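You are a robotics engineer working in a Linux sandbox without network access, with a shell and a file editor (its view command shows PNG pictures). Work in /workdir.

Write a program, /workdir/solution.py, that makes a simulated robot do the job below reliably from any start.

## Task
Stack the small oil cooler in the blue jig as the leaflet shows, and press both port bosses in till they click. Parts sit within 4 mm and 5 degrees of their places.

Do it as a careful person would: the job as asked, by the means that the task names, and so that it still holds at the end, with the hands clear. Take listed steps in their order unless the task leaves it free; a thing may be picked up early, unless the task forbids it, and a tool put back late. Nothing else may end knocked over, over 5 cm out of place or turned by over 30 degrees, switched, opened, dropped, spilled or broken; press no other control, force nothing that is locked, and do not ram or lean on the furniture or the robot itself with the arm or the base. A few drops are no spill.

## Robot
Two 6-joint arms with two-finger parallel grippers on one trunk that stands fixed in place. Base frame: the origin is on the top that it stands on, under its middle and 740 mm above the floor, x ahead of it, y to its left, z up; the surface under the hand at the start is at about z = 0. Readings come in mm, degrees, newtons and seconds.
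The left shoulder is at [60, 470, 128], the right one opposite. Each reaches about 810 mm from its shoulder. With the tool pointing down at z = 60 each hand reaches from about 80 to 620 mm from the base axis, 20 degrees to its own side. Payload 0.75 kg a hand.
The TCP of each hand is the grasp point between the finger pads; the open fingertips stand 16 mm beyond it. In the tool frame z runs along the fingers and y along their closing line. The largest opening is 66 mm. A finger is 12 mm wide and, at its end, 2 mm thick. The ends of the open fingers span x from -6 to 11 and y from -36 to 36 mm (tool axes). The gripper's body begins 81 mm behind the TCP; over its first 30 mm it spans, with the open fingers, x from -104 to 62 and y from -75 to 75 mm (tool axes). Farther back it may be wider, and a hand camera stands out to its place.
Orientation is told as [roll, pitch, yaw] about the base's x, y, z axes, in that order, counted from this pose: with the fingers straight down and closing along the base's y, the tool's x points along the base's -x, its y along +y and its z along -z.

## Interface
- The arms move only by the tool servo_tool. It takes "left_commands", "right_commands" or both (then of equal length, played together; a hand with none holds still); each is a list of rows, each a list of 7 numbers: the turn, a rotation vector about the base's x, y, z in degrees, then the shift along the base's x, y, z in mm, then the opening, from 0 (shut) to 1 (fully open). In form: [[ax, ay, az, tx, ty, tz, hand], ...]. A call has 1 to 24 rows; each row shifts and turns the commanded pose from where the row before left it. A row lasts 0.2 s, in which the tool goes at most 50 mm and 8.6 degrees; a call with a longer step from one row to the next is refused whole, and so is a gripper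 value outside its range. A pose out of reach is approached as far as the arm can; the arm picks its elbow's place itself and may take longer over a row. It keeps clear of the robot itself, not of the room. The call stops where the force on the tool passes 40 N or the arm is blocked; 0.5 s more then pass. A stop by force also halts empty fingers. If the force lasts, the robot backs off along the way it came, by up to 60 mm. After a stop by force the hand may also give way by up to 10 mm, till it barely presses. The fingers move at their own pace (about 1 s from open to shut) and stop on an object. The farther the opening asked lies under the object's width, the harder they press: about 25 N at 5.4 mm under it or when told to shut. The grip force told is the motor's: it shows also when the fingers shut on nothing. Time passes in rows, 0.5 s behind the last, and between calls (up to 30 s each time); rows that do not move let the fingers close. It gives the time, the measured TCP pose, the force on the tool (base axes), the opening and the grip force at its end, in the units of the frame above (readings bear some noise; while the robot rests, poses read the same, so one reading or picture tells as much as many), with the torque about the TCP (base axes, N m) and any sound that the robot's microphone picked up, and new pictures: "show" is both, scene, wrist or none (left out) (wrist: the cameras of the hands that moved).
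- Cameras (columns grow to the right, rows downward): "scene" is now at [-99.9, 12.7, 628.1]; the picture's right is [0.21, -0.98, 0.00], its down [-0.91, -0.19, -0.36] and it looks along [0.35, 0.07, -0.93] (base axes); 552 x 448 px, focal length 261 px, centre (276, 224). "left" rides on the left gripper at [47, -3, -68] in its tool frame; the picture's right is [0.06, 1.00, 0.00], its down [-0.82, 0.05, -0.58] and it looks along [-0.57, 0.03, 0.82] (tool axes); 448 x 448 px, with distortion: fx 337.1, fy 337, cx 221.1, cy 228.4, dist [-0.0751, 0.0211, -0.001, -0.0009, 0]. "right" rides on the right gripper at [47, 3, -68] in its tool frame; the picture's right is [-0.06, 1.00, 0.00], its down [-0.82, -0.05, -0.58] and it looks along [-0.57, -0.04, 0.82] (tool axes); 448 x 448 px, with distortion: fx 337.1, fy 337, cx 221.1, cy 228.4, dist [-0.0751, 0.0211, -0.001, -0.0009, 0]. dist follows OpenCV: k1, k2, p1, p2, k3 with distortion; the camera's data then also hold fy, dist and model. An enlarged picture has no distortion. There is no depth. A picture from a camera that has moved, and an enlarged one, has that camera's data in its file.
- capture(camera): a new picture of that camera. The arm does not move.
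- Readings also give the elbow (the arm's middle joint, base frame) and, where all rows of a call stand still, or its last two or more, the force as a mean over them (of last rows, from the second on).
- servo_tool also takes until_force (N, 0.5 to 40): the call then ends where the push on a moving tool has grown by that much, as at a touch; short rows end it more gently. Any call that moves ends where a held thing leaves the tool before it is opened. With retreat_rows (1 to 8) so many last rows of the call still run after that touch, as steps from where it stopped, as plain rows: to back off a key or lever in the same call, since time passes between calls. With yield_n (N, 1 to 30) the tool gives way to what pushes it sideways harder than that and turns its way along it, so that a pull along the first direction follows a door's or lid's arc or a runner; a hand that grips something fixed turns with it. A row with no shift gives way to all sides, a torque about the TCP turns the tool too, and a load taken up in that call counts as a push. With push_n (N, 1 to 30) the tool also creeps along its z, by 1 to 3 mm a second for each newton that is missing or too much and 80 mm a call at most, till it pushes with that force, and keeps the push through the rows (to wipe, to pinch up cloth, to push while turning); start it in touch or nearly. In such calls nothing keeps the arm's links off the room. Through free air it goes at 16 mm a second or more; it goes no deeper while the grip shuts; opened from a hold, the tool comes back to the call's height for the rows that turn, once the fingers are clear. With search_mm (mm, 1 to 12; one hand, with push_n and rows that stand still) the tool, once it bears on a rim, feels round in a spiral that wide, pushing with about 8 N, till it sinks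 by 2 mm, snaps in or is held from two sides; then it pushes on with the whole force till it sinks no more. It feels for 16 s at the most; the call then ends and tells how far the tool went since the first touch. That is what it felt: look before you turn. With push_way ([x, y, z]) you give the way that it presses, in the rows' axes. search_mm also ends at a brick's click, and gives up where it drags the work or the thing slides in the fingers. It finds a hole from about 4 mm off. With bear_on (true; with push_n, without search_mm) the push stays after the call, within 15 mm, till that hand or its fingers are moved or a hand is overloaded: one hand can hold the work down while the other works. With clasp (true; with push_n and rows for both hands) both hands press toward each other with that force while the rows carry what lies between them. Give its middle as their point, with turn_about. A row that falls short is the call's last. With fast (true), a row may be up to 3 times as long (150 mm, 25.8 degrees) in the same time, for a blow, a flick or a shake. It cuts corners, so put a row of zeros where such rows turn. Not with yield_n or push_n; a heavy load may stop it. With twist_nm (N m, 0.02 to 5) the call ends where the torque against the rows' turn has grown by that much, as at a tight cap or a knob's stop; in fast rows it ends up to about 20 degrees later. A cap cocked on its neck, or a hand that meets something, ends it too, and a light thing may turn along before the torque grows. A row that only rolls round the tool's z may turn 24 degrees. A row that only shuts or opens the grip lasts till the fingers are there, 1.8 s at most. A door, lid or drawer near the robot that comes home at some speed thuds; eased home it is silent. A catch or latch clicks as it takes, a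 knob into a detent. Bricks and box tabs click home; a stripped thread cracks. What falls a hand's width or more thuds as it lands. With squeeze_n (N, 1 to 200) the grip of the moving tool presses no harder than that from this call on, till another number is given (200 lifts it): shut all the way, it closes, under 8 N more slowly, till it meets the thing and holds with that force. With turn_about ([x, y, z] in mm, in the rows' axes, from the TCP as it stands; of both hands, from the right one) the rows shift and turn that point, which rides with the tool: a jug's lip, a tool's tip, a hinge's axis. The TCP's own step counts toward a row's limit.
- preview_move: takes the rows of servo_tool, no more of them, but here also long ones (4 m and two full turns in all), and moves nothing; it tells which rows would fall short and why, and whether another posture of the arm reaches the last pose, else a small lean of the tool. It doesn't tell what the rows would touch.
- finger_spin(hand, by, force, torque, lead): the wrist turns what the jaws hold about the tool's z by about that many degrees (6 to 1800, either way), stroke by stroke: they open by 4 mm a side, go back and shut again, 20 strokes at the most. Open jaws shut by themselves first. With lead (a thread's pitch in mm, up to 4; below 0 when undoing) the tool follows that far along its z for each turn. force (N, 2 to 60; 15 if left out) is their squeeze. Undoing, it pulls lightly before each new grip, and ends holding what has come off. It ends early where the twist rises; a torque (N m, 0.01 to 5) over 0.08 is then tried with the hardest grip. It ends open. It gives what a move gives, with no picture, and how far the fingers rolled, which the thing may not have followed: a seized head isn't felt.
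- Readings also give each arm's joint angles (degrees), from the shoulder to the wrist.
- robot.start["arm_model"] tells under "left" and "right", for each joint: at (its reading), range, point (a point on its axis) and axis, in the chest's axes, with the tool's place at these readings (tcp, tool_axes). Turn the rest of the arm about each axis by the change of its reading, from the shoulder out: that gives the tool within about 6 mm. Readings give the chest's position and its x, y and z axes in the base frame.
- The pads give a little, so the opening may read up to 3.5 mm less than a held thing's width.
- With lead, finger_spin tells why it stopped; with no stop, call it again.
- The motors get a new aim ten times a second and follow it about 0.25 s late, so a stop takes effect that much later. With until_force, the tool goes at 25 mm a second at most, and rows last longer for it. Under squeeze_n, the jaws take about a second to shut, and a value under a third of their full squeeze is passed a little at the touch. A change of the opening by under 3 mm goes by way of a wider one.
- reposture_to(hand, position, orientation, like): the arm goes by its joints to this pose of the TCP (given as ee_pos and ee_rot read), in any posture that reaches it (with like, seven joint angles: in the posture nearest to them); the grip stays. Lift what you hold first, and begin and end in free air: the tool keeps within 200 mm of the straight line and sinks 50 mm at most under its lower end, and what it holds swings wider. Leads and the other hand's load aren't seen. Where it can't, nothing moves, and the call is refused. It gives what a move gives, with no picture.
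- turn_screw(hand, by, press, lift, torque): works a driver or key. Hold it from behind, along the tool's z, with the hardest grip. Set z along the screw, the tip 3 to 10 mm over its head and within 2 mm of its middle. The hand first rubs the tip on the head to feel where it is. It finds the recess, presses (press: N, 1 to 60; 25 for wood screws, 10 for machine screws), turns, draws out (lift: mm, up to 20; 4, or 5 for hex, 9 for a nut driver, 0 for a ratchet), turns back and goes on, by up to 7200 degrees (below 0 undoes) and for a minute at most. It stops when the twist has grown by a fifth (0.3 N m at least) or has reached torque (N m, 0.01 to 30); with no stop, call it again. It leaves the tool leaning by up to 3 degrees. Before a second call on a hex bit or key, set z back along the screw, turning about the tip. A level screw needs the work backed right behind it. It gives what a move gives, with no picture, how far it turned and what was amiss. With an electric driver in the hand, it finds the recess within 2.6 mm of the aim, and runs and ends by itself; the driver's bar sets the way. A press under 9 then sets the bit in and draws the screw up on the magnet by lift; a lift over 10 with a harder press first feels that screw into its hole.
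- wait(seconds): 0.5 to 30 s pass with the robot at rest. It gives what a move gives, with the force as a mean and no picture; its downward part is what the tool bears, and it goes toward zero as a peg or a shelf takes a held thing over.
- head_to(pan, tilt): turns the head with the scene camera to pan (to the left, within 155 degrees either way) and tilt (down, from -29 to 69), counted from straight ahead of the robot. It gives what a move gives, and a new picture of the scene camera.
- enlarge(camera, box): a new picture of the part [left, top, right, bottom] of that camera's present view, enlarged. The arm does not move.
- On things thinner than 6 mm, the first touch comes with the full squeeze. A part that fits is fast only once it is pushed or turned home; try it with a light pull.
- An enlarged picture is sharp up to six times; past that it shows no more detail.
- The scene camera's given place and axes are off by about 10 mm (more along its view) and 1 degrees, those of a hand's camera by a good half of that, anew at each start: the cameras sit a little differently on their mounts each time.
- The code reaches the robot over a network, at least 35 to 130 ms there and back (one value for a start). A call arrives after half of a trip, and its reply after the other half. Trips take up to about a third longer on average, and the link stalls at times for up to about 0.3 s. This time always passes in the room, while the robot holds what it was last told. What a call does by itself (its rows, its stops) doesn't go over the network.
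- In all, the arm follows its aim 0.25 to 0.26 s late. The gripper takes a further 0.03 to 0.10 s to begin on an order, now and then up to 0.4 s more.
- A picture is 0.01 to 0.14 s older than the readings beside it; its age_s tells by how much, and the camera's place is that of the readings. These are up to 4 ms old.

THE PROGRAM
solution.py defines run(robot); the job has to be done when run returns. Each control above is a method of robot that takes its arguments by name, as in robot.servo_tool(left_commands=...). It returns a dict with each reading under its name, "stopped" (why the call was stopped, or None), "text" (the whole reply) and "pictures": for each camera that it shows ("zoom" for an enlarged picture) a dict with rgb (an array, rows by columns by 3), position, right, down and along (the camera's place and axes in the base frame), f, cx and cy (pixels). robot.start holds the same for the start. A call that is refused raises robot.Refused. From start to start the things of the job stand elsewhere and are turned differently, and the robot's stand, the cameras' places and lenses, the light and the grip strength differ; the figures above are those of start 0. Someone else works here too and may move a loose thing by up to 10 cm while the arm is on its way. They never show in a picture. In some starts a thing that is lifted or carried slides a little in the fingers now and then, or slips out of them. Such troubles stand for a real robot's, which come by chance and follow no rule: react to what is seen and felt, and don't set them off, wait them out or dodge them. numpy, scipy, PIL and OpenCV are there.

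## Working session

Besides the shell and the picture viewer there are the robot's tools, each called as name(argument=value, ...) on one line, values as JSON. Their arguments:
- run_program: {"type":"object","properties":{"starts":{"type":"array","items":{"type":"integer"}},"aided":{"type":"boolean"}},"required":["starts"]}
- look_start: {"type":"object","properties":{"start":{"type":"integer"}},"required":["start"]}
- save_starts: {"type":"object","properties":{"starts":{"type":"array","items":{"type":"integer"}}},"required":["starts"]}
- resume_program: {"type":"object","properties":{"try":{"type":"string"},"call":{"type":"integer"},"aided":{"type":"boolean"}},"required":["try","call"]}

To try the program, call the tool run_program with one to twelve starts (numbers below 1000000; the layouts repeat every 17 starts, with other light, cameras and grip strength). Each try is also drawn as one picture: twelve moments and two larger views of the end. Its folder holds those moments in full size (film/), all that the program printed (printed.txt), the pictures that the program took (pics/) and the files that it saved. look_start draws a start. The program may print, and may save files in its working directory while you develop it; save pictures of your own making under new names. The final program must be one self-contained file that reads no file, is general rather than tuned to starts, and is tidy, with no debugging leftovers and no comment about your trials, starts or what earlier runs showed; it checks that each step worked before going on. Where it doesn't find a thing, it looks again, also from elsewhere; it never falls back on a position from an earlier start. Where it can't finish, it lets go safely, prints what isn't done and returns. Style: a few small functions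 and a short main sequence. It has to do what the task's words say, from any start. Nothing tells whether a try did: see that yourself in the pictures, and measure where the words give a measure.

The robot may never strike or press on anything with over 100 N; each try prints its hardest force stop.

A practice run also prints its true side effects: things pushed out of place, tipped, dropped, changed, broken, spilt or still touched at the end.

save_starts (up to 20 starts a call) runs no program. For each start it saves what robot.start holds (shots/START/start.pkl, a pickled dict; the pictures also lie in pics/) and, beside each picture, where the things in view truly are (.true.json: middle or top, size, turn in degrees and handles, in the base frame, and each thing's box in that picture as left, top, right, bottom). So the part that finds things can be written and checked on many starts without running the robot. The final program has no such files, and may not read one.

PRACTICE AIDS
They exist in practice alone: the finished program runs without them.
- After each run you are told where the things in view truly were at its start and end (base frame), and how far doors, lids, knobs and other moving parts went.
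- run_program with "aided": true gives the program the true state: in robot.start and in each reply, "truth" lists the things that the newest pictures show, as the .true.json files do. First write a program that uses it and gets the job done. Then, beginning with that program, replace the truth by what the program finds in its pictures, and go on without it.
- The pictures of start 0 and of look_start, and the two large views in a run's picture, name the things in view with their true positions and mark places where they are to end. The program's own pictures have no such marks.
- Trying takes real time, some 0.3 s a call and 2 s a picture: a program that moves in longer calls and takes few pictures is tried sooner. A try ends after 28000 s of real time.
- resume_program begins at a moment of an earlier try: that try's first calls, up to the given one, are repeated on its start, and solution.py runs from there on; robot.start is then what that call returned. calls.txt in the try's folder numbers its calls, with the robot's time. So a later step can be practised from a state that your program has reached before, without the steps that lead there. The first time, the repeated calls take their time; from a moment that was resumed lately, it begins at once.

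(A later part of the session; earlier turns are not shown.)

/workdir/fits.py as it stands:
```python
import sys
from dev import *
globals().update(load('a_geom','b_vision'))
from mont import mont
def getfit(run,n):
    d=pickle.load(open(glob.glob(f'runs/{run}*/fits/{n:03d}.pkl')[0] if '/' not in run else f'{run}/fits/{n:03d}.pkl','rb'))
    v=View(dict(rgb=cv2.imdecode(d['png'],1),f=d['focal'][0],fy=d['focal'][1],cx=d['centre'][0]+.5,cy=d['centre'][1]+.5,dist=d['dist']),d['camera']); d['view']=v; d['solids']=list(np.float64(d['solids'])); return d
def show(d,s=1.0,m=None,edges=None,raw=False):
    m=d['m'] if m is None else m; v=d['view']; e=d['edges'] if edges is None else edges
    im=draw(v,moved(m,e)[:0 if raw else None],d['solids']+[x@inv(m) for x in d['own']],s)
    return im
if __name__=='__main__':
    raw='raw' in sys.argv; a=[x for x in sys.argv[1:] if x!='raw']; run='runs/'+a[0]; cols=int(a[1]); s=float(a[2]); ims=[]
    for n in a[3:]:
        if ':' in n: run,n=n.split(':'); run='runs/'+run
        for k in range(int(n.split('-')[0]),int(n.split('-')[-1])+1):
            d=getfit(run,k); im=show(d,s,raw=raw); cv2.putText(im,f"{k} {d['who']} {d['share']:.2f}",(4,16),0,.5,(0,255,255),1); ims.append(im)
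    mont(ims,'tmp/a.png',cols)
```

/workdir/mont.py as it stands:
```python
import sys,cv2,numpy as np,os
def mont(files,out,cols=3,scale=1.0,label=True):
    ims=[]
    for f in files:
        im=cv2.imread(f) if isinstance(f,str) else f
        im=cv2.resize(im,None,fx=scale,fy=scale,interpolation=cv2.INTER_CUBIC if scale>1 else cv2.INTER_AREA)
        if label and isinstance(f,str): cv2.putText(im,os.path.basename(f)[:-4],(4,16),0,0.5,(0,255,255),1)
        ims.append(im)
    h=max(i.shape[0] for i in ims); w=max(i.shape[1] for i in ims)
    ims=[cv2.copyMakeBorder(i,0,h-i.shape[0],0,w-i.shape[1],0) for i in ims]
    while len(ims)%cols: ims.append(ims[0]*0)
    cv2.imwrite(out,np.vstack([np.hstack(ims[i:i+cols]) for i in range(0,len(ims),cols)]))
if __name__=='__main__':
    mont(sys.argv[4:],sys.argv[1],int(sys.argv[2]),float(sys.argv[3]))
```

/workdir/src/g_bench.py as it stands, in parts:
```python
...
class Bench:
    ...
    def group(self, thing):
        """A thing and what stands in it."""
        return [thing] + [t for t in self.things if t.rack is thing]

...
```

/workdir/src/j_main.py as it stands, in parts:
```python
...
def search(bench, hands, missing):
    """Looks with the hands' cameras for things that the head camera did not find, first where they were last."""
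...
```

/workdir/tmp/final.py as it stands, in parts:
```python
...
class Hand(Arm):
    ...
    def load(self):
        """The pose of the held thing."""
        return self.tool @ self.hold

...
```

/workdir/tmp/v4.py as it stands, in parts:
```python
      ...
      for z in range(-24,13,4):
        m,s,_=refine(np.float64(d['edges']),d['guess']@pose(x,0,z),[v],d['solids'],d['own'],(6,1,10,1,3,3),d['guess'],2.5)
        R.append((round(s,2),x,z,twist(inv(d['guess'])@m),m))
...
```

View /workdir/tmp/a.png

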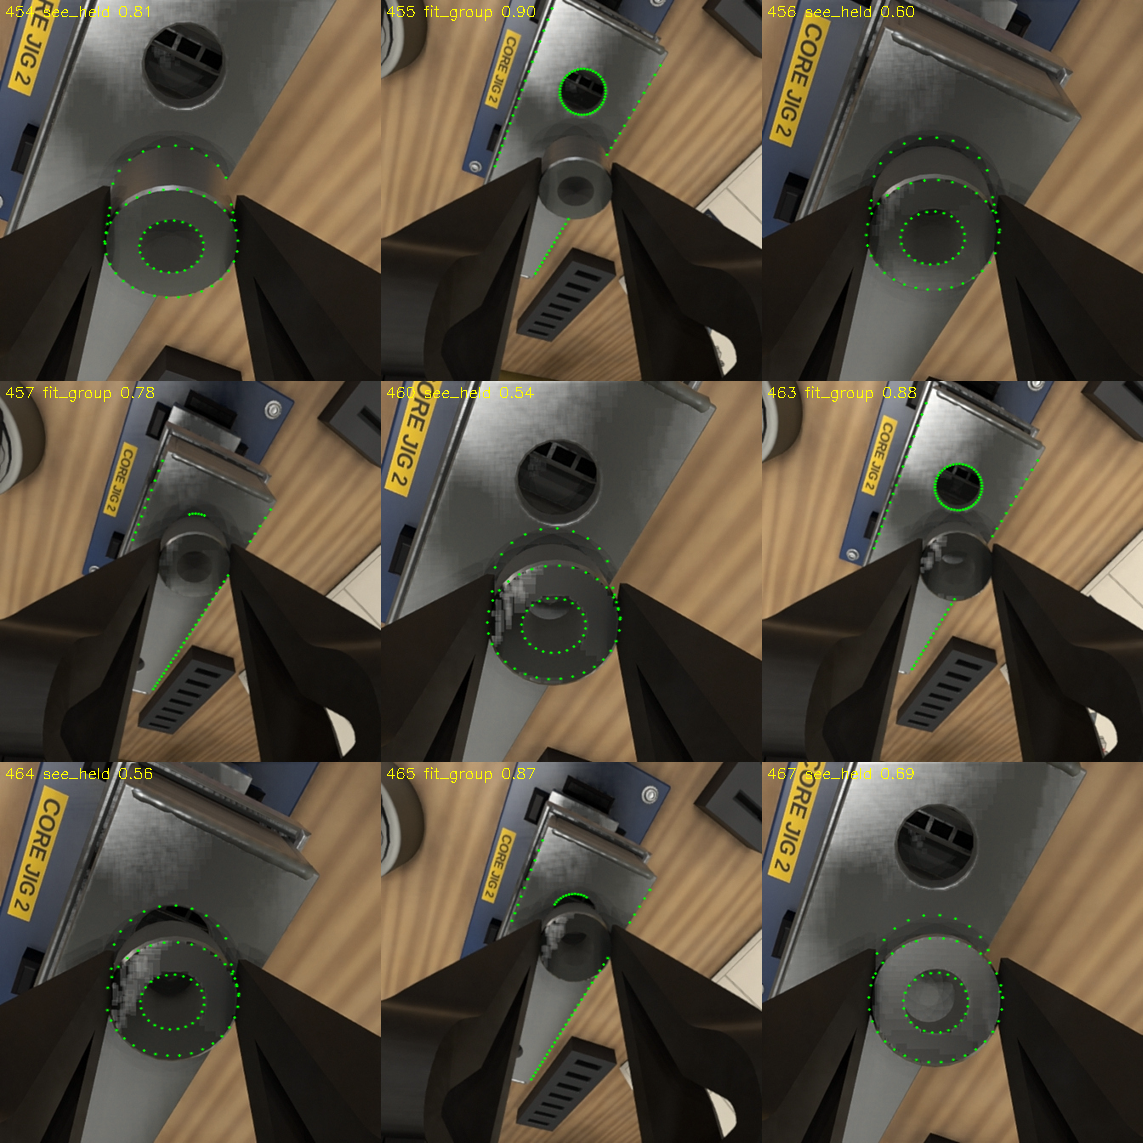

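```bash
cd /workdir && cat > tmp/bs.py <<'E'
import glob,re,sys,numpy as np
np.set_printoptions(precision=1,suppress=True,linewidth=200)
def vec(l): return np.array([float(x) for x in re.search(r'\[([^\]]*)\]',l).group(1).split()])
rows=[]
for f in sorted(glob.glob(f'runs/{sys.argv[1]}_start*/log.txt')):
    L=[l for l in open(f) if 'scan' not in l]
    idx=[i for i,l in enumerate(L) if ' == ' in l]+[len(L)]
    for a,b in zip(idx,idx[1:]):
        if '== boss' not in L[a]: continue
        S=L[a:b]
        try:
            g=[i for i,l in enumerate(S) if ' gripped ' in l][0]
            fi=[i for i,l in enumerate(S) if ' first ' in l][0]
        except IndexError: continue
        vis=[vec(l) for l in S[:g] if ' visit ' in l]; si=[l for l in S[:g] if 'fit_group' in l][-1]
        held=[l for l in S[g:fi] if 'see_held' in l]
        tot=sum(vec(l) for l in {l.split()[0]:l for l in held[::-1]}.values())
        hov=[float(re.search(r'F \[([^\]]*)\]',l).group(1).split(',')[2]) for l in S if ' hover ' in l]
        rows.append((f.split('/')[1],L[a].split()[4:6],vis[-1][:3] if vis else None,float(si.split()[3]),vec(si)[:3],float(re.search(r'gap (\S+)',S[g]).group(1)),tot[[0,2,4]],sum(' first ' in l for l in S),hov[0] if hov else None))
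print(len(rows))
T=np.array([r[6] for r in rows]); print('held mean',T.mean(0),'sd',T.std(0)); T=np.array([r[4] for r in rows]); print('sight mean',T.mean(0),'sd',T.std(0))
T=np.array([r[2] for r in rows if r[2] is not None]); print('visit mean',T.mean(0),'sd',T.std(0))
for r in sorted(rows,key=lambda r:-np.linalg.norm(r[6][:2]))[:12]: print(*r)
print()
for r in rows:
    if r[7]>1: print(*r)
E
python3 tmp/bs.py '04[2-9]'
```

```text
112
held mean [ 1.  -2.3  0.1] sd [0.7 0.8 0.6]
sight mean [ 2.1  0.5 -6.6] sd [2.  1.5 2.3]
visit mean [-4.3 -0.5 10.6] sd [3.6 3.1 3.3]
046_start106 ['left', '20.0'] [-5.3 -1.9  6.2] 0.86 [ 3.8  0.8 -5.8] 25.0 [ 0.  -5.   0.3] 1 -1.3
049_start137 ['left', '0.0'] [-7.6 -2.5 12.9] 0.81 [ 5.4  0.8 -6.8] 24.9 [ 2.7 -3.5  1. ] 12 4.4
042_start86 ['left', '-10.0'] [-3.3 -1.7 18.6] 0.79 [ 4.2  1.8 -9. ] 25.4 [ 1.1 -4.2  0.4] 1 0.0
044_start97 ['left', '0.0'] [ 0.7  0.3 11.8] 0.73 [-3.9 -1.4 -5.5] 25.7 [ 0.6 -4.2  0. ] 1 0.7
047_start119 ['left', '10.0'] [-6.  -1.7 18.1] 0.77 [  3.2   0.  -13.1] 25.3 [ 1.8 -3.6  1. ] 1 2.2
047_start129 ['left', '-10.0'] [-3.8 -1.6 14.2] 0.8 [ 2.7  2.3 -8.2] 25.7 [ 0.7 -3.9  0.1] 1 0.4
046_start113 ['left', '0.0'] [-1.3  0.1 13. ] 0.77 [ 0.4  0.2 -4.8] 25.6 [ 1.7 -3.5 -0.1] 1 -0.4
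049_start141 ['left', '10.0'] [-4.8  0.6 13.6] 0.86 [ 1.8  1.4 -8.9] 25.6 [ 2.  -3.3  0.6] 1 1.1
042_start85 ['left', '10.0'] [-7.9  3.4 17.1] 0.77 [  5.9  -1.9 -10.4] 26.1 [ 2.6 -2.8  1.2] 1 -2.1
046_start111 ['left', '0.0'] [-3.6 -0.6  9.9] 0.83 [ 3.2 -1.1 -6.5] 25.5 [ 1.8 -3.3  0.9] 1 0.1
048_start126 ['left', '10.0'] [-4.6  3.8 11.2] 0.88 [ 3.8 -0.8 -6. ] 25.3 [ 2.5 -2.8  1.2] 1 -0.7
049_start137 ['left', '-10.0'] [-9.8 -0.9 12.7] 0.78 [ 3.4  0.8 -6. ] 25.5 [ 1.  -3.6  0.8] 1 -0.2

044_start105 ['left', '10.0'] [  3.  -10.7   8.5] 0.86 [ 1.9  4.4 -7.4] 25.7 [-0.4 -1.7 -1.1] 2 -1.0
044_start105 ['left', '-10.0'] [ -5.7 -11.2  12.6] 0.85 [ 0.   0.5 -9.3] 25.1 [ 0.4 -1.9 -0.2] 2 0.4
045_start95 ['left', '-10.0'] [-4.9  1.4 10. ] 0.84 [ 2.8 -0.1 -4.3] 25.9 [ 1.2 -2.7  0.5] 2 -0.5
046_start114 ['left', '-10.0'] [-2. -2. 12.] 0.74 [ 3.2  0.7 -7. ] 25.6 [ 1.  -2.8 -0.1] 2 -1.9
047_start120 ['left', '-10.0'] [-1.4 -0.6  8.3] 0.9 [ 1.3  0.7 -4.9] 25.7 [ 0.1 -1.8 -0.1] 4 0.8
047_start127 ['left', '10.0'] [-3.4  0.3  9.8] 0.83 [ 3.   0.9 -5.9] 25.4 [ 1.9 -2.7  0.2] 2 0.2
047_start128 ['left', '0.0'] [-2.9  0.4  7.8] 0.85 [ 1.2 -0.4 -4.9] 25.9 [ 1.1 -2.4  0.2] 2 1.7
049_start137 ['left', '0.0'] [-7.6 -2.5 12.9] 0.81 [ 5.4  0.8 -6.8] 24.9 [ 2.7 -3.5  1. ] 12 4.4
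```

```bash
cd /workdir && python3 fits.py 049_start137 3 0.85 450 451 452;  grep -v scan runs/049_start137/log.txt | cut -c1-150 | awk '$1>=1100 && $1<=1260' | grep -v "see_held\|hover\|first\|stances" | tail -42
```

```text
1121 lowered 14 t 1528.5 gap 25.1 F [0.7, -0.9, -0.6] err [ 1.2  1.5 12.4  0.  -0.4 -0.1] fix [10.7  4.8 -4.8] [ 0.2  2.4 -1.7] 
1122 lowered 10 t 1529.9 gap 25.1 F [1.1, -1.1, 0.5] err [ 1.  -0.6  8.3 -0.3 -0.3 -0.1] fix [10.7  4.8 -4.8] [ 0.2  2.4 -1.7] 
1123 lowered 8 t 1531.3 gap 25.1 F [-1.2, -0.1, -0.2] err [ 0.9 -1.4  8.3 -0.5 -0.2 -0.2] fix [10.7  4.8 -4.8] [ 0.2  2.4 -1.7] 
1124 lowered 6 t 1532.7 gap 25.1 F [-0.5, 0.9, -0.6] err [ 1.6  1.1  5.  -0.2 -0.4 -0.1] fix [10.7  4.8 -4.8] [ 0.2  2.4 -1.7] 
1125 lowered 4 t 1534.1 gap 25.1 F [-0.3, 0.4, 0.9] err [ 2.1  0.5  3.4 -0.2 -0.5 -0.1] fix [10.7  4.8 -4.8] [ 0.2  2.4 -1.7] 
1126 lowered 2 t 1535.5 gap 25.1 F [-0.4, 0.3, -0.1] err [ 0.4 -0.   1.2 -0.2 -0.2 -0.2] fix [10.7  4.8 -4.8] [ 0.2  2.4 -1.7] 
1127 lowered 0 t 1536.9 gap 25.1 F [1.5, -2.6, 0.0] err [ 0.9  1.  -1.3 -0.2 -0.3 -0.3] fix [10.7  4.8 -4.8] [ 0.2  2.4 -1.7] 
1128 lowered -2 t 1538.3 gap 25.1 F [-0.3, 1.5, -1.7] err [ 1.3  0.8 -1.9 -0.1 -0.4  0.4] fix [10.7  4.8 -4.8] [ 0.2  2.4 -1.7] 
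1129 lowered -4 t 1540.1 gap 25.1 F [-0.4, 0.9, -1.7] err [ 0.9  0.4 -4.8 -0.1 -0.3 -0.3] fix [10.7  4.8 -4.8] [ 0.2  2.4 -1.7] 
1130 lowered -6 t 1541.5 gap 25.1 F [0.9, -1.5, 0.8] err [ 1.4  0.2 -6.8 -0.2 -0.3 -0.4] fix [10.7  4.8 -4.8] [ 0.2  2.4 -1.7] 
1131 lowered -8 t 1542.9 gap 25.1 F [0.8, -2.1, 1.4] err [ 1.4 -1.4 -8.2 -0.5 -0.2 -0.2] fix [10.7  4.8 -4.8] [ 0.2  2.4 -1.7] 
1132 lowered -10 t 1544.5 gap 25.1 F [0.0, -0.3, 0.1] err [  2.1   2.5 -12.    0.   -0.3   0. ] fix [10.7  4.8 -4.8] [ 0.2  2.4 -1.7] 
1133 lowered -12 t 1546.0 gap 25.1 F [-0.3, 0.9, -1.5] err [  1.    2.4 -14.1   0.1  -0.3  -0.1] fix [10.7  4.8 -4.8] [ 0.2  2.4 -1.7] 
1134 lowered -14 t 1547.4 gap 25.1 F [-0.2, 0.7, -0.7] err [  1.1   0.1 -15.9  -0.4  -0.3  -0.3] fix [10.7  4.8 -4.8] [ 0.2  2.4 -1.7] 
1144 recovered [array([ 216.8,  184. , -104.1]), array([102.6, 347.3,  -0.6])]
1146 == boss 2 left -10.0 [ 0.  0. 17.] 0 20 177.99198727620418
1151   fit526 visit 0.93 [-9.8 -0.9 12.7  0.  -0.3  0. ] 
1155   fit527 fit_group 0.78 [ 3.4  0.8 -6.   0.  -0.2  0.1] [0.5 0.3 1.7 0.9 0.9 1.9]
1158 gripped t 1586.8 gap 25.5 F [0.5, -2.4, 1.5] fix [ 9.2  0.5 -5.4] [ 0.1  2.6 -1.1] 
1160 lifted t 1591.7 gap 25.5 F [-0.6, 1.1, -2.8] fix [ 9.2  0.5 -5.4] [ 0.1  2.6 -1.1] 
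1164 over t 1598.3 gap 25.5 F [1.8, -4.8, 2.3] err [-1.5  1.7  2.2  0.4  0.2 -0. ] fix [7.1 9.5 1.3] [ 0.   2.2 -1. ] 
1168   fit533 fit_group 0.88 [-0.1  0.3 -1.7  0.1 -0.1 -0.1] [0.5 0.4 1.4 1.2 1.1 0.5]
1171   fit535 fit_group 0.84 [ 0.1  0.3  0.2  0.  -0.   0.1] [1.1 0.5 0.9 0.4 0.4 0.3]
1172 lowered 2.5 t 1605.3 gap 25.5 F [1.6, -4.5, 1.3] err [-0.6  0.4  4.   0.  -0.3 -0.1] fix [6.9 8.9 2.7] [ 0.1  2.3 -0.9] 
1173 !! heard: snap
1173 lowered 0 t 1606.7 gap 25.4 F [1.3, -4.1, 7.8] err [-0.4 -0.1  2.7 -0.1 -0.3 -0.1] fix [6.9 8.9 2.7] [ 0.1  2.3 -0.9] snap
1179   fit536 shows 0.9 [ 5.3 -0.3  0.   0.   0.2 -0. ] [0.4 0.5 0.5 0.5 0.9 1. ]
1179 boss 2 placed 1 [ 5.3 -0.3  0.   0.   0.2 -0. ]
1179 checkpoint 19
1195 == aside left boss 1 70 [ 0.  0. 17.] 5 [216.8 184.   13.2 103.2  18.2 -90.7] [190.  175.   13.2   0.   90.    0. ]
1203   fit537 fit_group 0.74 [-2.4  0.3  3.3 -0.1  0.  -0.5] [0.7 0.3 1.8 1.  1.  1.3]
1212 !! stopped in row 1 (left hand): the force on the tool passed its limit at 40 N (the readings are from after the stop); the commanded pose is now
1212 gripped t 1665.0 gap 40.4 F [3.7, -3.7, 2.9] fix [8.4 0.7 3.4] [ 0.1  2.6 -0.4] snap
1212 !! trouble the fingers missed the boss 1
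1221 recovered [array([ 216.3,  185.3, -104.4])]
1225 == aside left boss 1 55 [ 0.  0. 17.] -12 [ 216.3  185.3   13.2  104.4   37.5 -104.4] [ 205.   175.     0.    -0.    -0.  -140.4]
1233 !! stopped in row 4 (left hand): the force on the tool passed its limit at 55 N (the readings are from after the stop); the commanded pose is now
1233 !! trouble the left arm did not get there: stopped in row 4 (left hand): the force on the tool passed its limit at 55 N (the readings are from af
1242 recovered [array([ 216.3,  185.4, -104.2])]
1246 == aside left boss 1 55 [ 0.  0. 17.] -12 [ 216.3  185.4   13.2  104.2   37.8 -104.2] [ 205.   175.     0.    -0.    -0.  -140.2]
1254 !! stopped in row 4 (left hand): the force on the tool passed its limit at 58 N (the readings are from after the stop); the commanded pose is now
1254 !! trouble the left arm did not get there: stopped in row 4 (left hand): the force on the tool passed its limit at 58 N (the readings are from af
```

View /workdir/tmp/a.png

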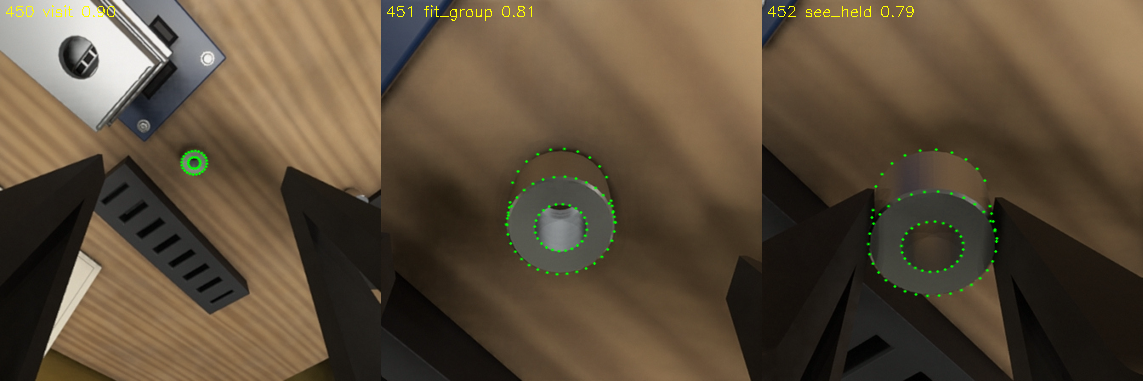

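```bash
cd /workdir && cat > tmp/f2.py <<'E'
import glob,re,sys,numpy as np
np.set_printoptions(precision=1,suppress=True,linewidth=200)
def err(l): return np.array([float(x) for x in re.search(r'err \[([^\]]*)\]',l).group(1).split()])
def F(l): return np.array([float(x) for x in re.search(r'F \[([^\]]*)\]',l).group(1).split(',')])
rows=[]
for f in sorted(glob.glob(f'runs/{sys.argv[1]}_start*/log.txt')):
    L=[l for l in open(f) if ' lowered ' in l or ' eased ' in l or 'checkpoint' in l or ' hover ' in l]
    ck=None
    for i,l in enumerate(L):
        if 'checkpoint' in l: ck=l.split()[-1]
        if ' lowered 80 ' in l:
            n=L[i+1] if i+1<len(L) and ' lowered 20 ' in L[i+1] else None
            e=[x for x in L[i+1:i+6] if ' eased ' in x]
            rows.append((f.split('/')[1],ck,err(L[i-1])[:3],err(l)[[0,1,2,4]],F(l)[2],None if n is None else err(n)[[0,1,2,4]],None if n is None else F(n)[1:],err(e[0])[:3] if n and e else None))
print(len(rows))
h=np.array([r[3][2] for r in rows]); print(np.histogram(h,bins=[70,79,80,81,82,83,84,85,86,87,88,89,90,91,92,93,99]))
for r in sorted(rows,key=lambda r:r[3][2]):
    if 82.8<r[3][2]<90.5: print(*r)
print('lateral')
for r in rows:
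    if r[5] is not None and (abs(r[5][0])>2.6 or r[5][2]>24): print(*r)
E
python3 tmp/f2.py '04[0-9]'
```

```text
556
(array([131, 124, 122,  66,  28,   9,   3,   0,   0,   1,   1,   1,   2,   5,  18,  45]), array([70, 79, 80, 81, 82, 83, 84, 85, 86, 87, 88, 89, 90, 91, 92, 93, 99]))
040_start58 10 [ 0.8 -0.3  0.7] [ 0.   0.  82.9  0.3] 0.2 [ 0.7  0.1 22.8  0.3] [-1.9 -0.5] None
040_start59 13 [-0.8  0.3 -0.5] [-0.2 -0.8 82.9 -0.6] 0.3 [ 0.3  1.3 23.  -0.4] [1.7 1.7] None
046_start110 14 [ 0.1  0.2 -0.7] [-0.1 -0.7 82.9 -0.4] 2.1 [-0.6  0.7 21.  -0.4] [1.9 0.2] [-0.2  0.6  0. ]
042_start89 13 [-0.5 -0.  -1. ] [ 0.8 -0.3 83.  -0.5] 0.2 [-1.6  0.3 24.8 -0.6] [-4.7 -1.2] None
046_start111 10 [-0.  -0.  -0.9] [ 1.3  0.2 83.  -0.5] 2.6 [-1.1  0.8 21.4 -0.5] [-0.7 -0.6] [1.  0.6 0.6]
046_start117 11 [0.3 0.3 0.3] [ 0.9 -0.5 83.  -0.4] 1.0 [-1.4  0.2 19.1  0.1] [4.6 1.7] [-1.3  0.1  1.6]
044_start95 14 [ 0.1  0.3 -1.9] [ 0.6  0.7 83.1 -0.5] 3.0 [-1.6  0.9 22.1 -0.5] [-0.7 -1.7] [-0.9  0.9 -2.8]
040_start74 10 [ 0.1  0.1 -1.4] [ 0.9 -0.6 83.2 -0.4] 2.7 [ 0.   0.4 20.5 -0.3] [ 0.1 -0.7] None
042_start84 15 [-0.6  0.4 -0.8] [ 0.3 -0.5 83.3 -0. ] 1.9 [ 0.5  0.8 22.2 -0.1] [1.  0.7] None
049_start139 9 [ 0.8  0.8 -1.5] [ 0.4  0.5 83.6  0.4] -3.2 [ 2.  -0.5 20.2  0.2] [-3.4 -2.3] [-1.6  0.7  0.4]
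044_start100 10 [-0.5  0.4  1.1] [ 0.2  0.9 83.7 -0.3] -2.6 [-1.8  0.6 20.3 -0.2] [-5.7 -2.5] [ 1.1 -0.2  0.8]
049_start130 10 [-0.   0.5  1.2] [-2.8  0.4 83.7 -0.3] -4.1 [-2.9 -0.4 23.5 -0.5] [5.1 1.9] [-0.3 -1.1  0.8]
046_start110 10 [-0.2 -0.   1.5] [-0.9  2.  84.  -0.4] -2.2 [-1.   0.9 20.2 -0.3] [1.5 0.4] [0.1 1.  0.3]
049_start134 10 [-0.2 -0.1  1.3] [-0.3  0.7 84.  -0.5] -4.2 [-1.3  0.8 19.1  0. ] [2.6 0.4] [-0.3  0.3  0.7]
046_start109 12 [ 0.4 -0.   1.2] [ 0.9  0.1 84.6 -0.7] -2.9 [ 0.9  0.9 23.4 -0.5] [-5.6 -1.5] [0.9 0.1 1.2]
049_start135 15 [ 0.7 -0.4 -0.2] [ 1.6 -0.5 87.8 -0.9] 13.1 [-5.9  0.2 25.6  0.3] [-9.4  6.6] [-4.3 -1.4 23. ]
042_start92 15 [0.3 0.1 0.3] [-0.3 -0.6 88.6 -1. ] 2.3 None None None
042_start83 14 [-0.   0.4  0.3] [ 1.6 -0.3 89.2 -1.4] 15.8 None None None
049_start135 13 [ 0.3  0.  -0.3] [ 1.4 -0.7 90.1 -1.1] 16.8 None None None
047_start123 14 [ 0.1  0.4 -1.1] [ 3.9  0.4 90.4 -1.8] 14.5 None None None
lateral
040_start60 9 [ 0.7  0.5 -0.7] [ 1.1 -1.5 81.9  0.2] -1.0 [ 3.6 -1.  20.3  0.3] [-3.1 -2.9] None
040_start62 12 [-0.   0.3  0.3] [-1.4 -0.  78.1  0.3] 0.4 [-3.6  0.8 19.6  0.1] [3.8 2.1] None
040_start63 9 [-0.2  0.  -1.6] [-2.5 -0.3 79.8  0.3] 0.2 [ 0.   0.4 24.5 -0.4] [6.9 8.5] None
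040_start68 10 [-0.2  0.   0.5] [ 0.4  1.4 82.3 -0.4] -3.5 [ 0.9  0.1 24.1 -0.5] [3.3 1.6] None
042_start86 9 [ 0.8 -0.   0.7] [ 2.3 -0.6 79.7 -0.2] 3.1 [ 2.8 -0.8 21.5  0.1] [3.  2.4] None
042_start89 13 [-0.5 -0.  -1. ] [ 0.8 -0.3 83.  -0.5] 0.2 [-1.6  0.3 24.8 -0.6] [-4.7 -1.2] None
042_start90 9 [-0.4 -0.2 -0.6] [ 1.2 -0.8 79.7  0.1] 1.7 [ 1.3 -0.8 25.5  0.6] [1.9 0.8] None
042_start93 12 [-0.4  0.6  0.2] [-2.4  0.4 78.9  0.4] 0.5 [-3.3  1.6 19.5  0.1] [-2.4 -2.3] None
042_start93 15 [ 0.4 -0.2  0.2] [-0.7 -0.4 79.2  0.2] 0.6 [ 1.7  0.1 24.6 -0.9] [ 1.6 10.3] None
044_start100 9 [ 0.9 -0.3 -1. ] [ 1.4 -0.7 79.3  0. ] -1.9 [ 4.2  0.  18.9  0.2] [-2.7 -1. ] [ 0.2  0.6 -0.6]
044_start103 15 [ 0.4  0.4 -0.3] [ 0.2  0.2 82.  -0.2] 1.8 [-0.1  0.1 24.8 -0.4] [ 1.2 10.1] [-0.1  0.1 24.8]
044_start94 9 [ 0.  -0.3  0.1] [ 1.8  0.2 81.7  0.1] -2.5 [ 4.4 -1.9 21.   0.2] [1.8 1.3] [-0.6  0.1 -0.6]
044_start95 9 [ 0.6 -0.3 -0.8] [-1.5  0.6 79.  -0. ] 4.1 [-2.1  0.7 25.3 -0.7] [0.2 0.8] [ 1.  -0.4  0.5]
044_start97 10 [ 0.7  0.4 -0.2] [-1.1  0.4 81.1  0. ] -1.1 [ 0.5  0.8 24.3 -0.2] [-3.8 -1.2] [1.2 0.6 0.4]
046_start107 11 [-0.9  0.4  0.2] [-1.4 -0.7 80.4  0.1] 3.3 [-2.8  0.8 18.1  0.2] [4.2 2.2] [-1.  -0.2  1.1]
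046_start107 14 [-0.1 -0.3  1.3] [-1.8 -0.4 78.7 -0. ] 0.6 [-3.3  1.6 18.3  0.2] [-2.9 -1.8] [ 0.2 -0.7  0.4]
046_start110 9 [ 0.5  0.3 -1.3] [ 1.2 -0.2 77.3 -0.2] -1.6 [ 3.2 -1.5 14.2 -0.1] [-1.3 -2.8] [-0.2  0.2  0.4]
046_start111 9 [-0.2  0.2  0.4] [ 1.4 -0.4 82.   0.1] -2.2 [ 3.2 -1.4 23.3  0.3] [1.8 1. ] [ 0.9  0.7 -1.2]
046_start113 14 [ 0.8  0.1 -0.4] [-0.3  0.5 78.   0.1] 2.3 [-2.8  0.3 20.2  0. ] [-3.4 -0.4] [-0.6  0.4 -0.5]
046_start113 15 [ 0.3  0.2 -1.4] [-2.8  0.9 76.9  0.5] -4.1 [-2.7  0.1 20.3  0.2] [-1.1  0.7] [-2.2  0.5 -1.9]
047_start120 9 [-0.1 -0.3 -1.4] [ 0.5  0.3 81.1  0.3] -0.6 [ 2.8 -0.4 23.8  0.4] [-1.9 -0.6] [ 0.5  0.5 -1.1]
047_start121 10 [-0.1  0.3 -1.4] [ 0.3  0.8 80.9 -0. ] 0.6 [ 0.1 -0.1 24.3 -0.1] [-0.7  0.1] [ 0.2 -0.3  1.2]
049_start130 10 [-0.   0.5  1.2] [-2.8  0.4 83.7 -0.3] -4.1 [-2.9 -0.4 23.5 -0.5] [5.1 1.9] [-0.3 -1.1  0.8]
049_start134 9 [ 0.3  0.6 -1.4] [ 1.  -0.8 81.  -0.1] 1.0 [ 3.1 -0.5 21.1 -0.1] [-1.7 -1.8] [ 0.3  0.4 -1. ]
049_start135 15 [ 0.7 -0.4 -0.2] [ 1.6 -0.5 87.8 -0.9] 13.1 [-5.9  0.2 25.6  0.3] [-9.4  6.6] [-4.3 -1.4 23. ]
049_start136 9 [-0.2  0.3  1.4] [-2.3  0.6 81.5  0.6] 0.6 [ 0.5  0.9 25.   0.7] [1.3 1. ] [ 0.4  0.1 -0.1]
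049_start137 13 [-0.1 -0.1 -0. ] [-1.   0.2 80.2 -0.2] 2.9 [-2.8  0.7 18.   0.1] [5.2 2.7] [-1.2  0.4 -0.6]
```

```bash
cd /workdir && cat > tmp/f3.py <<'E'
import glob,re,sys,numpy as np,collections
np.set_printoptions(precision=1,suppress=True,linewidth=200)
def err(l): return np.array([float(x) for x in re.search(r'err \[([^\]]*)\]',l).group(1).split()])
def F(l): return np.array([float(x) for x in re.search(r'F \[([^\]]*)\]',l).group(1).split(',')])
R=collections.defaultdict(list)
for f in sorted(glob.glob(f'runs/{sys.argv[1]}_start*/log.txt')):
    L=[l for l in open(f) if ' lowered ' in l or ' == ' in l or ' hover ' in l]
    for i,l in enumerate(L):
        if ' == ' in l: name=l.split()[2]
        if ' lowered ' in l and ' hover ' in L[i-1] and name in('tube','side','lower','header'):
            t=float(l.split()[2]); nxt=L[i+1] if i+1<len(L) and 'lowered -2' in L[i+1] else None
            R[name].append((err(l)[2]-t,F(l)[2],None if nxt is None else err(nxt)[2],f.split('/')[1]))
for k,v in R.items():
    print(k,len(v),np.histogram([r[0] for r in v],bins=[-9,1,2,3,4,5,6,7,8,9,10,11,12,30])[0])
    print('   ',[(round(r[0],1),r[1],r[2]) for r in sorted(v,key=lambda r:r[0]) if 4<r[0]<10])
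    print('    final',np.percentile([r[2] for r in v if r[2] is not None],[0,50,95,99,100]))
E
python3 tmp/f3.py '04[0-9]' | sed 's/np.float64//g'
```

```text
lower 71 [32 10  7  2  7 10  2  1  0  0  0  0  0]
    [((4.4), (1.9), (6.1)), ((4.6), (9.4), (1.4)), ((4.7), (-3.6), (2.0)), ((4.8), (6.3), (6.7)), ((4.8), (8.1), (0.4)), ((4.8), (10.0), (6.7)), ((5.0), (7.0), (4.5)), ((5.1), (8.6), (6.9)), ((5.1), (3.3), (6.9)), ((5.2), (10.2), (7.2)), ((5.3), (7.4), (6.9)), ((5.4), (7.3), (6.5)), ((5.4), (0.8), (7.2)), ((5.6), (8.0), (7.4)), ((5.8), (11.9), (7.1)), ((5.9), (6.9), (7.8)), ((6.1), (4.2), (7.8)), ((6.8), (-1.3), (5.2)), ((7.4), (0.2), (6.4))]
    final [-0.1  0.9  7.2  7.8  7.8]
tube 447 [258 100  40  13  10   3   1   1   0   0   5   0  16]
    [((4.1), (2.5), (1.4)), ((4.1), (-1.0), (2.3)), ((4.1), (0.7), (2.1)), ((4.1), (2.2), (2.8)), ((4.2), (0.5), (3.1)), ((4.3), (-1.1), (4.0)), ((4.3), (0.6), (2.7)), ((4.4), (0.2), (1.1)), ((4.5), (0.5), (2.2)), ((4.6), (1.5), (2.0)), ((5.1), (-0.2), (4.0)), ((5.3), (-1.5), (2.2)), ((5.3), (1.3), (3.0)), ((6.0), (-0.7), (3.8)), ((7.2), (1.6), (5.2))]
    final [-1.4  0.   1.9  3.6  5.5]
side 150 [87 33  9  5  3  1  0  1  1  2  2  0  6]
    [((4.5), (-2.0), (2.9)), ((4.8), (2.3), (2.1)), ((5.2), (2.0), (4.2)), ((7.4), (2.0), (4.9)), ((8.7), (9.9), None), ((9.1), (20.5), None), ((9.3), (10.5), None)]
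    final [-1.1  0.4  2.9  4.3  4.9]
header 68 [22 11  4  1 10 16  1  2  1  0  0  0  0]
    [((4.2), (8.5), (4.2)), ((4.5), (10.2), (4.4)), ((4.5), (6.8), (4.5)), ((4.7), (5.8), (4.6)), ((4.7), (7.8), (1.3)), ((4.7), (9.5), (0.4)), ((4.8), (9.0), (4.6)), ((4.9), (2.3), (0.9)), ((4.9), (6.4), (2.7)), ((4.9), (9.9), (5.0)), ((5.0), (4.8), (4.7)), ((5.2), (11.0), (5.0)), ((5.2), (9.0), (1.0)), ((5.2), (8.6), (5.0)), ((5.3), (7.6), (1.9)), ((5.3), (10.2), (0.4)), ((5.3), (9.9), (1.9)), ((5.3), (7.5), (5.1)), ((5.4), (10.7), (5.5)), ((5.4), (3.6), (5.4)), ((5.4), (11.6), (-0.5)), ((5.6), (11.0), (5.3)), ((5.6), (6.4), (1.1)), ((5.7), (6.1), (5.4)), ((5.8), (11.3), (0.3)), ((5.9), (8.4), (5.6)), ((6.0), (9.0), (2.4)), ((7.3), (10.4), (7.3)), ((7.8), (11.1), (2.6)), ((8.2), (12.2), None)]
    final [-1.3  0.3  5.4  6.2  7.3]
```

```bash
cd /workdir && grep scan runs/049_start131/log.txt | sed -n '10,30p' | cut -c1-100; ls runs/049_start131/pics | sed -n '1,40p' | grep png | tr '\n' ' '; python3 - <<'E'
import glob,cv2,sys,os
sys.path.insert(0,'/workdir')
from mont import mont
fs=sorted(glob.glob('/workdir/runs/049_start131/pics/*.png'),key=lambda f:int(os.path.basename(f).split('_')[0]))
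fs=[f for f in fs if 55<=int(os.path.basename(f).split('_')[0])<=75]
print([os.path.basename(f) for f in fs])
mont([cv2.imread(f) for f in fs[:6]],'/workdir/tmp/a.png',3,0.75)
E
```

```text
59 scan [26.4 26.4 24. ] [0.93, 0.92, 0.46]
59 scan [160.  54.  30.] [0.76, 0.72, 0.65]
59 scan [153.  47.  32.] [0.86, 0.69, 0.66]
65 scan [160.  54.  30.] [0.48, 0.28, 0.28]
69 scan [160.  54.  30.] [0.27, 0.26, 0.26]
73 scan [160.  54.  30.] [0.61, 0.45, 0.45]
79 scan [160.  54.  30.] [0.26, 0.21, 0.18]
83 scan [160.  54.  30.] [0.41, 0.38, 0.34]
90 scan [160.  54.  30.] [0.3, 0.28, 0.24]
98 scan [160.  54.  30.] [0.71, 0.64, 0.55]
105 scan [160.  54.  30.] [0.17, 0.15, 0.14]
109 scan [160.  54.  30.] [0.76, 0.65, 0.63]
115 scan [160.  54.  30.] [0.24, 0.23, 0.13]
119 scan [160.  54.  30.] [0.25, 0.22, 0.22]
126 scan [160.  54.  30.] [0.48, 0.28, 0.23]
134 scan [160.  54.  30.] [0.44, 0.42, 0.36]
142 scan [160.  54.  14.] [0.89, 0.71, 0.7]
142 scan [26.4 26.4 24. ] [0.93, 0.92, 0.46]
142 scan [160.  54.  30.] [0.76, 0.72, 0.65]
142 scan [153.  47.  32.] [0.86, 0.69, 0.66]
148 scan [160.  54.  30.] [0.31, 0.28, 0.27]
000_left.png 000_right.png 000_scene.png 003_left.png 007_right.png 008_scene.png 009_zoom.png 010_zoom.png 011_zoom.png 018_left.png 028_right.png 047_left.png 052_left.png 059_zoom.png 069_scene.png 070_zoom.png 071_zoom.png 072_zoom.png 074_zoom.png 079_right.png ['059_zoom.png', '069_scene.png', '070_zoom.png', '071_zoom.png', '072_zoom.png', '074_zoom.png']
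```

View /workdir/tmp/a.png

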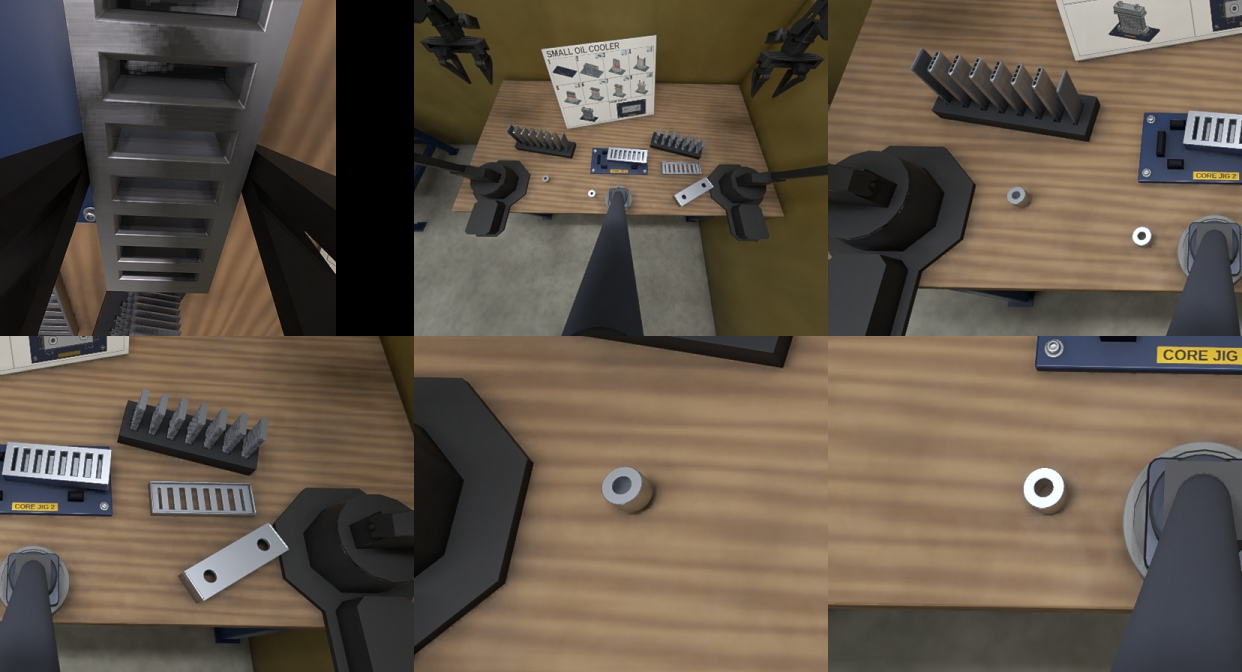

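```bash
cd /workdir && python3 - <<'E'
import glob,cv2,sys,os,pickle,numpy as np
sys.path.insert(0,'/workdir')
from mont import mont
L=pickle.load(open('runs/049_start137/log.pkl','rb'))
for i in list(range(1196,1213))+list(range(1226,1235)):
    n,kw,r=L[i]
    if n!='preview_move': print(i,n,len(kw.get('left_commands',[])),r.get('left_ee_pos'),r.get('left_ee_rot'),r.get('left_wrist_force'),r.get('left_finger_gap'),r.get('left_joint angles'),(r.get('stopped') or '')[:20])
os.system('python3 fits.py 049_start137 2 0.9 537-538; cp tmp/a.png tmp/b.png')
fs=sorted(glob.glob('/workdir/runs/049_start137/pics/*.png'),key=lambda f:int(os.path.basename(f).split('_')[0]))
k=[i for i,f in enumerate(fs) if f.endswith('scene.png')]
sel=[fs[k[-3]-2],fs[k[-3]-1],fs[k[-3]+1],fs[k[-3]+3]]
print(sel)
mont([cv2.imread(f) for f in sel],'/workdir/tmp/a.png',4,0.62)
E
```

```text
1198 servo_tool 14 [161.0, 183.4, 161.0] [-0.7, 7.3, -49.2] [-0.1, -0.5, -0.6] 65.8 [68.5, -4.5, 0.0, 108.5, 3.1, 82.7, 18.8] 
1199 capture 0 None None None None None 
1201 servo_tool 23 [159.4, 158.2, 81.8] [16.2, 16.6, -133.6] [-0.5, 0.1, 0.8] 65.8 [86.1, 0.3, 0.0, 122.4, -27.1, 59.1, -35.4] 
1202 servo_tool 7 [169.9, 158.1, 53.6] [16.8, 16.5, -133.8] [-0.9, -0.5, 0.4] 65.8 [84.4, 3.6, 0.0, 125.0, -29.8, 52.8, -33.3] 
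1203 enlarge 0 None None None None None 
1204 servo_tool 6 [174.6, 160.3, 44.9] [17.2, 16.6, -133.7] [-0.4, 1.4, 0.7] 43.9 [83.7, 4.3, 0.0, 126.2, -31.2, 50.7, -32.3] 
1205 servo_tool 8 [185.1, 161.4, 19.4] [17.3, 16.8, -133.8] [-3.8, 0.3, 9.6] 44.1 [81.8, 8.1, 0.0, 127.6, -34.1, 45.7, -30.1] 
1206 servo_tool 4 [185.4, 161.2, 19.5] [17.3, 16.5, -133.7] [-5.3, 2.3, 14.7] 44.7 [81.7, 8.0, 0.0, 127.7, -33.9, 45.5, -30.3] 
1207 servo_tool 4 [185.5, 161.2, 19.5] [17.3, 16.5, -133.5] [-7.2, 8.4, 16.2] 44.7 [81.6, 8.0, 0.0, 127.7, -33.9, 45.4, -30.1] 
1208 servo_tool 4 [185.7, 161.2, 19.3] [17.4, 16.4, -133.3] [-9.3, 10.1, 19.2] 45.5 [81.6, 8.0, 0.0, 127.7, -33.9, 45.4, -29.9] 
1209 servo_tool 4 [185.8, 161.3, 19.4] [17.6, 16.4, -132.7] [-9.0, 7.8, 17.7] 45.1 [81.6, 8.0, 0.0, 127.7, -34.0, 45.6, -29.2] 
1210 servo_tool 4 [185.8, 161.1, 19.3] [17.5, 16.4, -133.2] [-11.4, 7.6, 24.7] 45.1 [81.6, 8.0, 0.0, 127.7, -34.0, 45.5, -29.7] 
1211 servo_tool 4 [185.9, 161.0, 19.4] [17.6, 16.4, -133.0] [-12.4, 10.3, 27.0] 46.0 [81.7, 8.0, 0.0, 127.7, -34.1, 45.5, -29.4] 
1212 servo_tool 1 [189.0, 159.4, 19.0] [17.9, 16.5, -133.3] [3.7, -3.7, 2.9] 40.4 [81.3, 8.2, 0.0, 127.5, -34.7, 45.0, -29.7] stopped in row 1 (le
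1228 servo_tool 24 [281.0, 254.3, 182.0] [2.0, 8.7, -98.2] [0.8, -0.2, 3.3] 65.4 [49.4, -6.2, 0.0, 106.4, -7.9, 84.1, -47.9] 
1229 servo_tool 12 [220.0, 188.6, 158.5] [2.3, 9.5, -139.6] [0.2, -0.3, 0.0] 65.4 [66.4, -4.9, 0.0, 109.7, -10.1, 75.9, -70.9] 
1230 capture 0 None None None None None 
1232 servo_tool 18 [148.5, 140.9, 87.8] [16.6, 31.7, -138.0] [-0.9, -2.4, 12.3] 65.4 [94.0, 8.7, 0.0, 114.7, -35.8, 71.9, -32.7] 
1233 servo_tool 7 [150.8, 136.8, 84.0] [20.0, 30.0, -136.2] [-0.2, 1.4, 3.0] 65.3 [94.0, 8.4, 0.0, 116.1, -37.7, 68.7, -29.4] stopped in row 4 (le
1234 servo_tool 1 [150.5, 136.8, 84.3] [19.8, 30.0, -136.3] [0.6, 2.9, 2.0] 65.3 [94.0, 8.4, 0.0, 116.0, -37.5, 68.9, -29.6] 
['/workdir/runs/049_start137/pics/1325_zoom.png', '/workdir/runs/049_start137/pics/1334_left.png', '/workdir/runs/049_start137/pics/1344_zoom.png', '/workdir/runs/049_start137/pics/1346_zoom.png']Traceback (most recent call last):
  File "/workdir/fits.py", line 17, in <module>
    d=getfit(run,k); im=show(d,s,raw=raw); cv2.putText(im,f"{k} {d['who']} {d['share']:.2f}",(4,16),0,.5,(0,255,255),1); ims.append(im)
  File "/workdir/fits.py", line 6, in getfit
    d=pickle.load(open(glob.glob(f'runs/{run}*/fits/{n:03d}.pkl')[0] if '/' not in run else f'{run}/fits/{n:03d}.pkl','rb'))
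                  ~~~~^^^^^^^^^^^^^^^^^^^^^^^^^^^^^^^^^^^^^^^^^^^^^^^^^^^^^^^^^^^^^^^^^^^^^^^^^^^^^^^^^^^^^^^^^^^^^^^^^^^^^
FileNotFoundError: [Errno 2] No such file or directory: 'runs/049_start137/fits/538.pkl'
```

View /workdir/tmp/a.png

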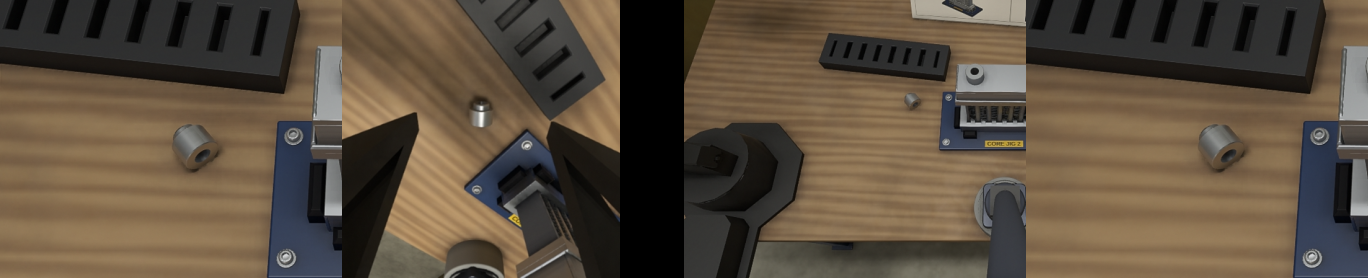

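```bash
cd /workdir && cat tmp/off.py | head -30; sed -n 55,70p src/a_geom.py
```

```text
import sys; sys.path.insert(0,'/workdir')
import pickle,glob,numpy as np
np.set_printoptions(precision=1,suppress=True,linewidth=200)
src=''.join(open(p).read() for p in sorted(glob.glob('/workdir/src/[a-w]_*.py')))
exec(compile(src,'sol','exec'),globals())
class RB:
    def preview_move(s,**k): return {'text':'ok'}
_rb=RB()
class _U(pickle.Unpickler):
    def persistent_load(s,k): return _rb if k=='robot' else globals()[k]
def restore(run,tag): return _U(open(f'/workdir/runs/{run}/state/{tag}.pkl','rb')).load()
def note(*a): print(*a)
def dbg(*a): pass
_restore=restore
def restore(run,tag):
    b,h=_restore(run,tag)
    for t in b.things: t.__dict__.setdefault('tried',[])
    for x in h: x.fixes={k:(*v,np.zeros(6))[:3] for k,v in x.fixes.items()}
    return b,h

def cloud(xs, ys, zs):
    return np.array(list(itertools.product(xs, ys, zs)), float)


def raised(m, height):
    return pose(z=height) @ m


def backed(tool, height, slant):
    """A tool's pose at a height over another: straight up or, with slant, back along its fingers."""
    return pose(*-height * slant * tool[:2, 2], height) @ tool


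def unit(v):
    return v / np.maximum(np.linalg.norm(v, axis=-1, keepdims=True), 1e-9)
```

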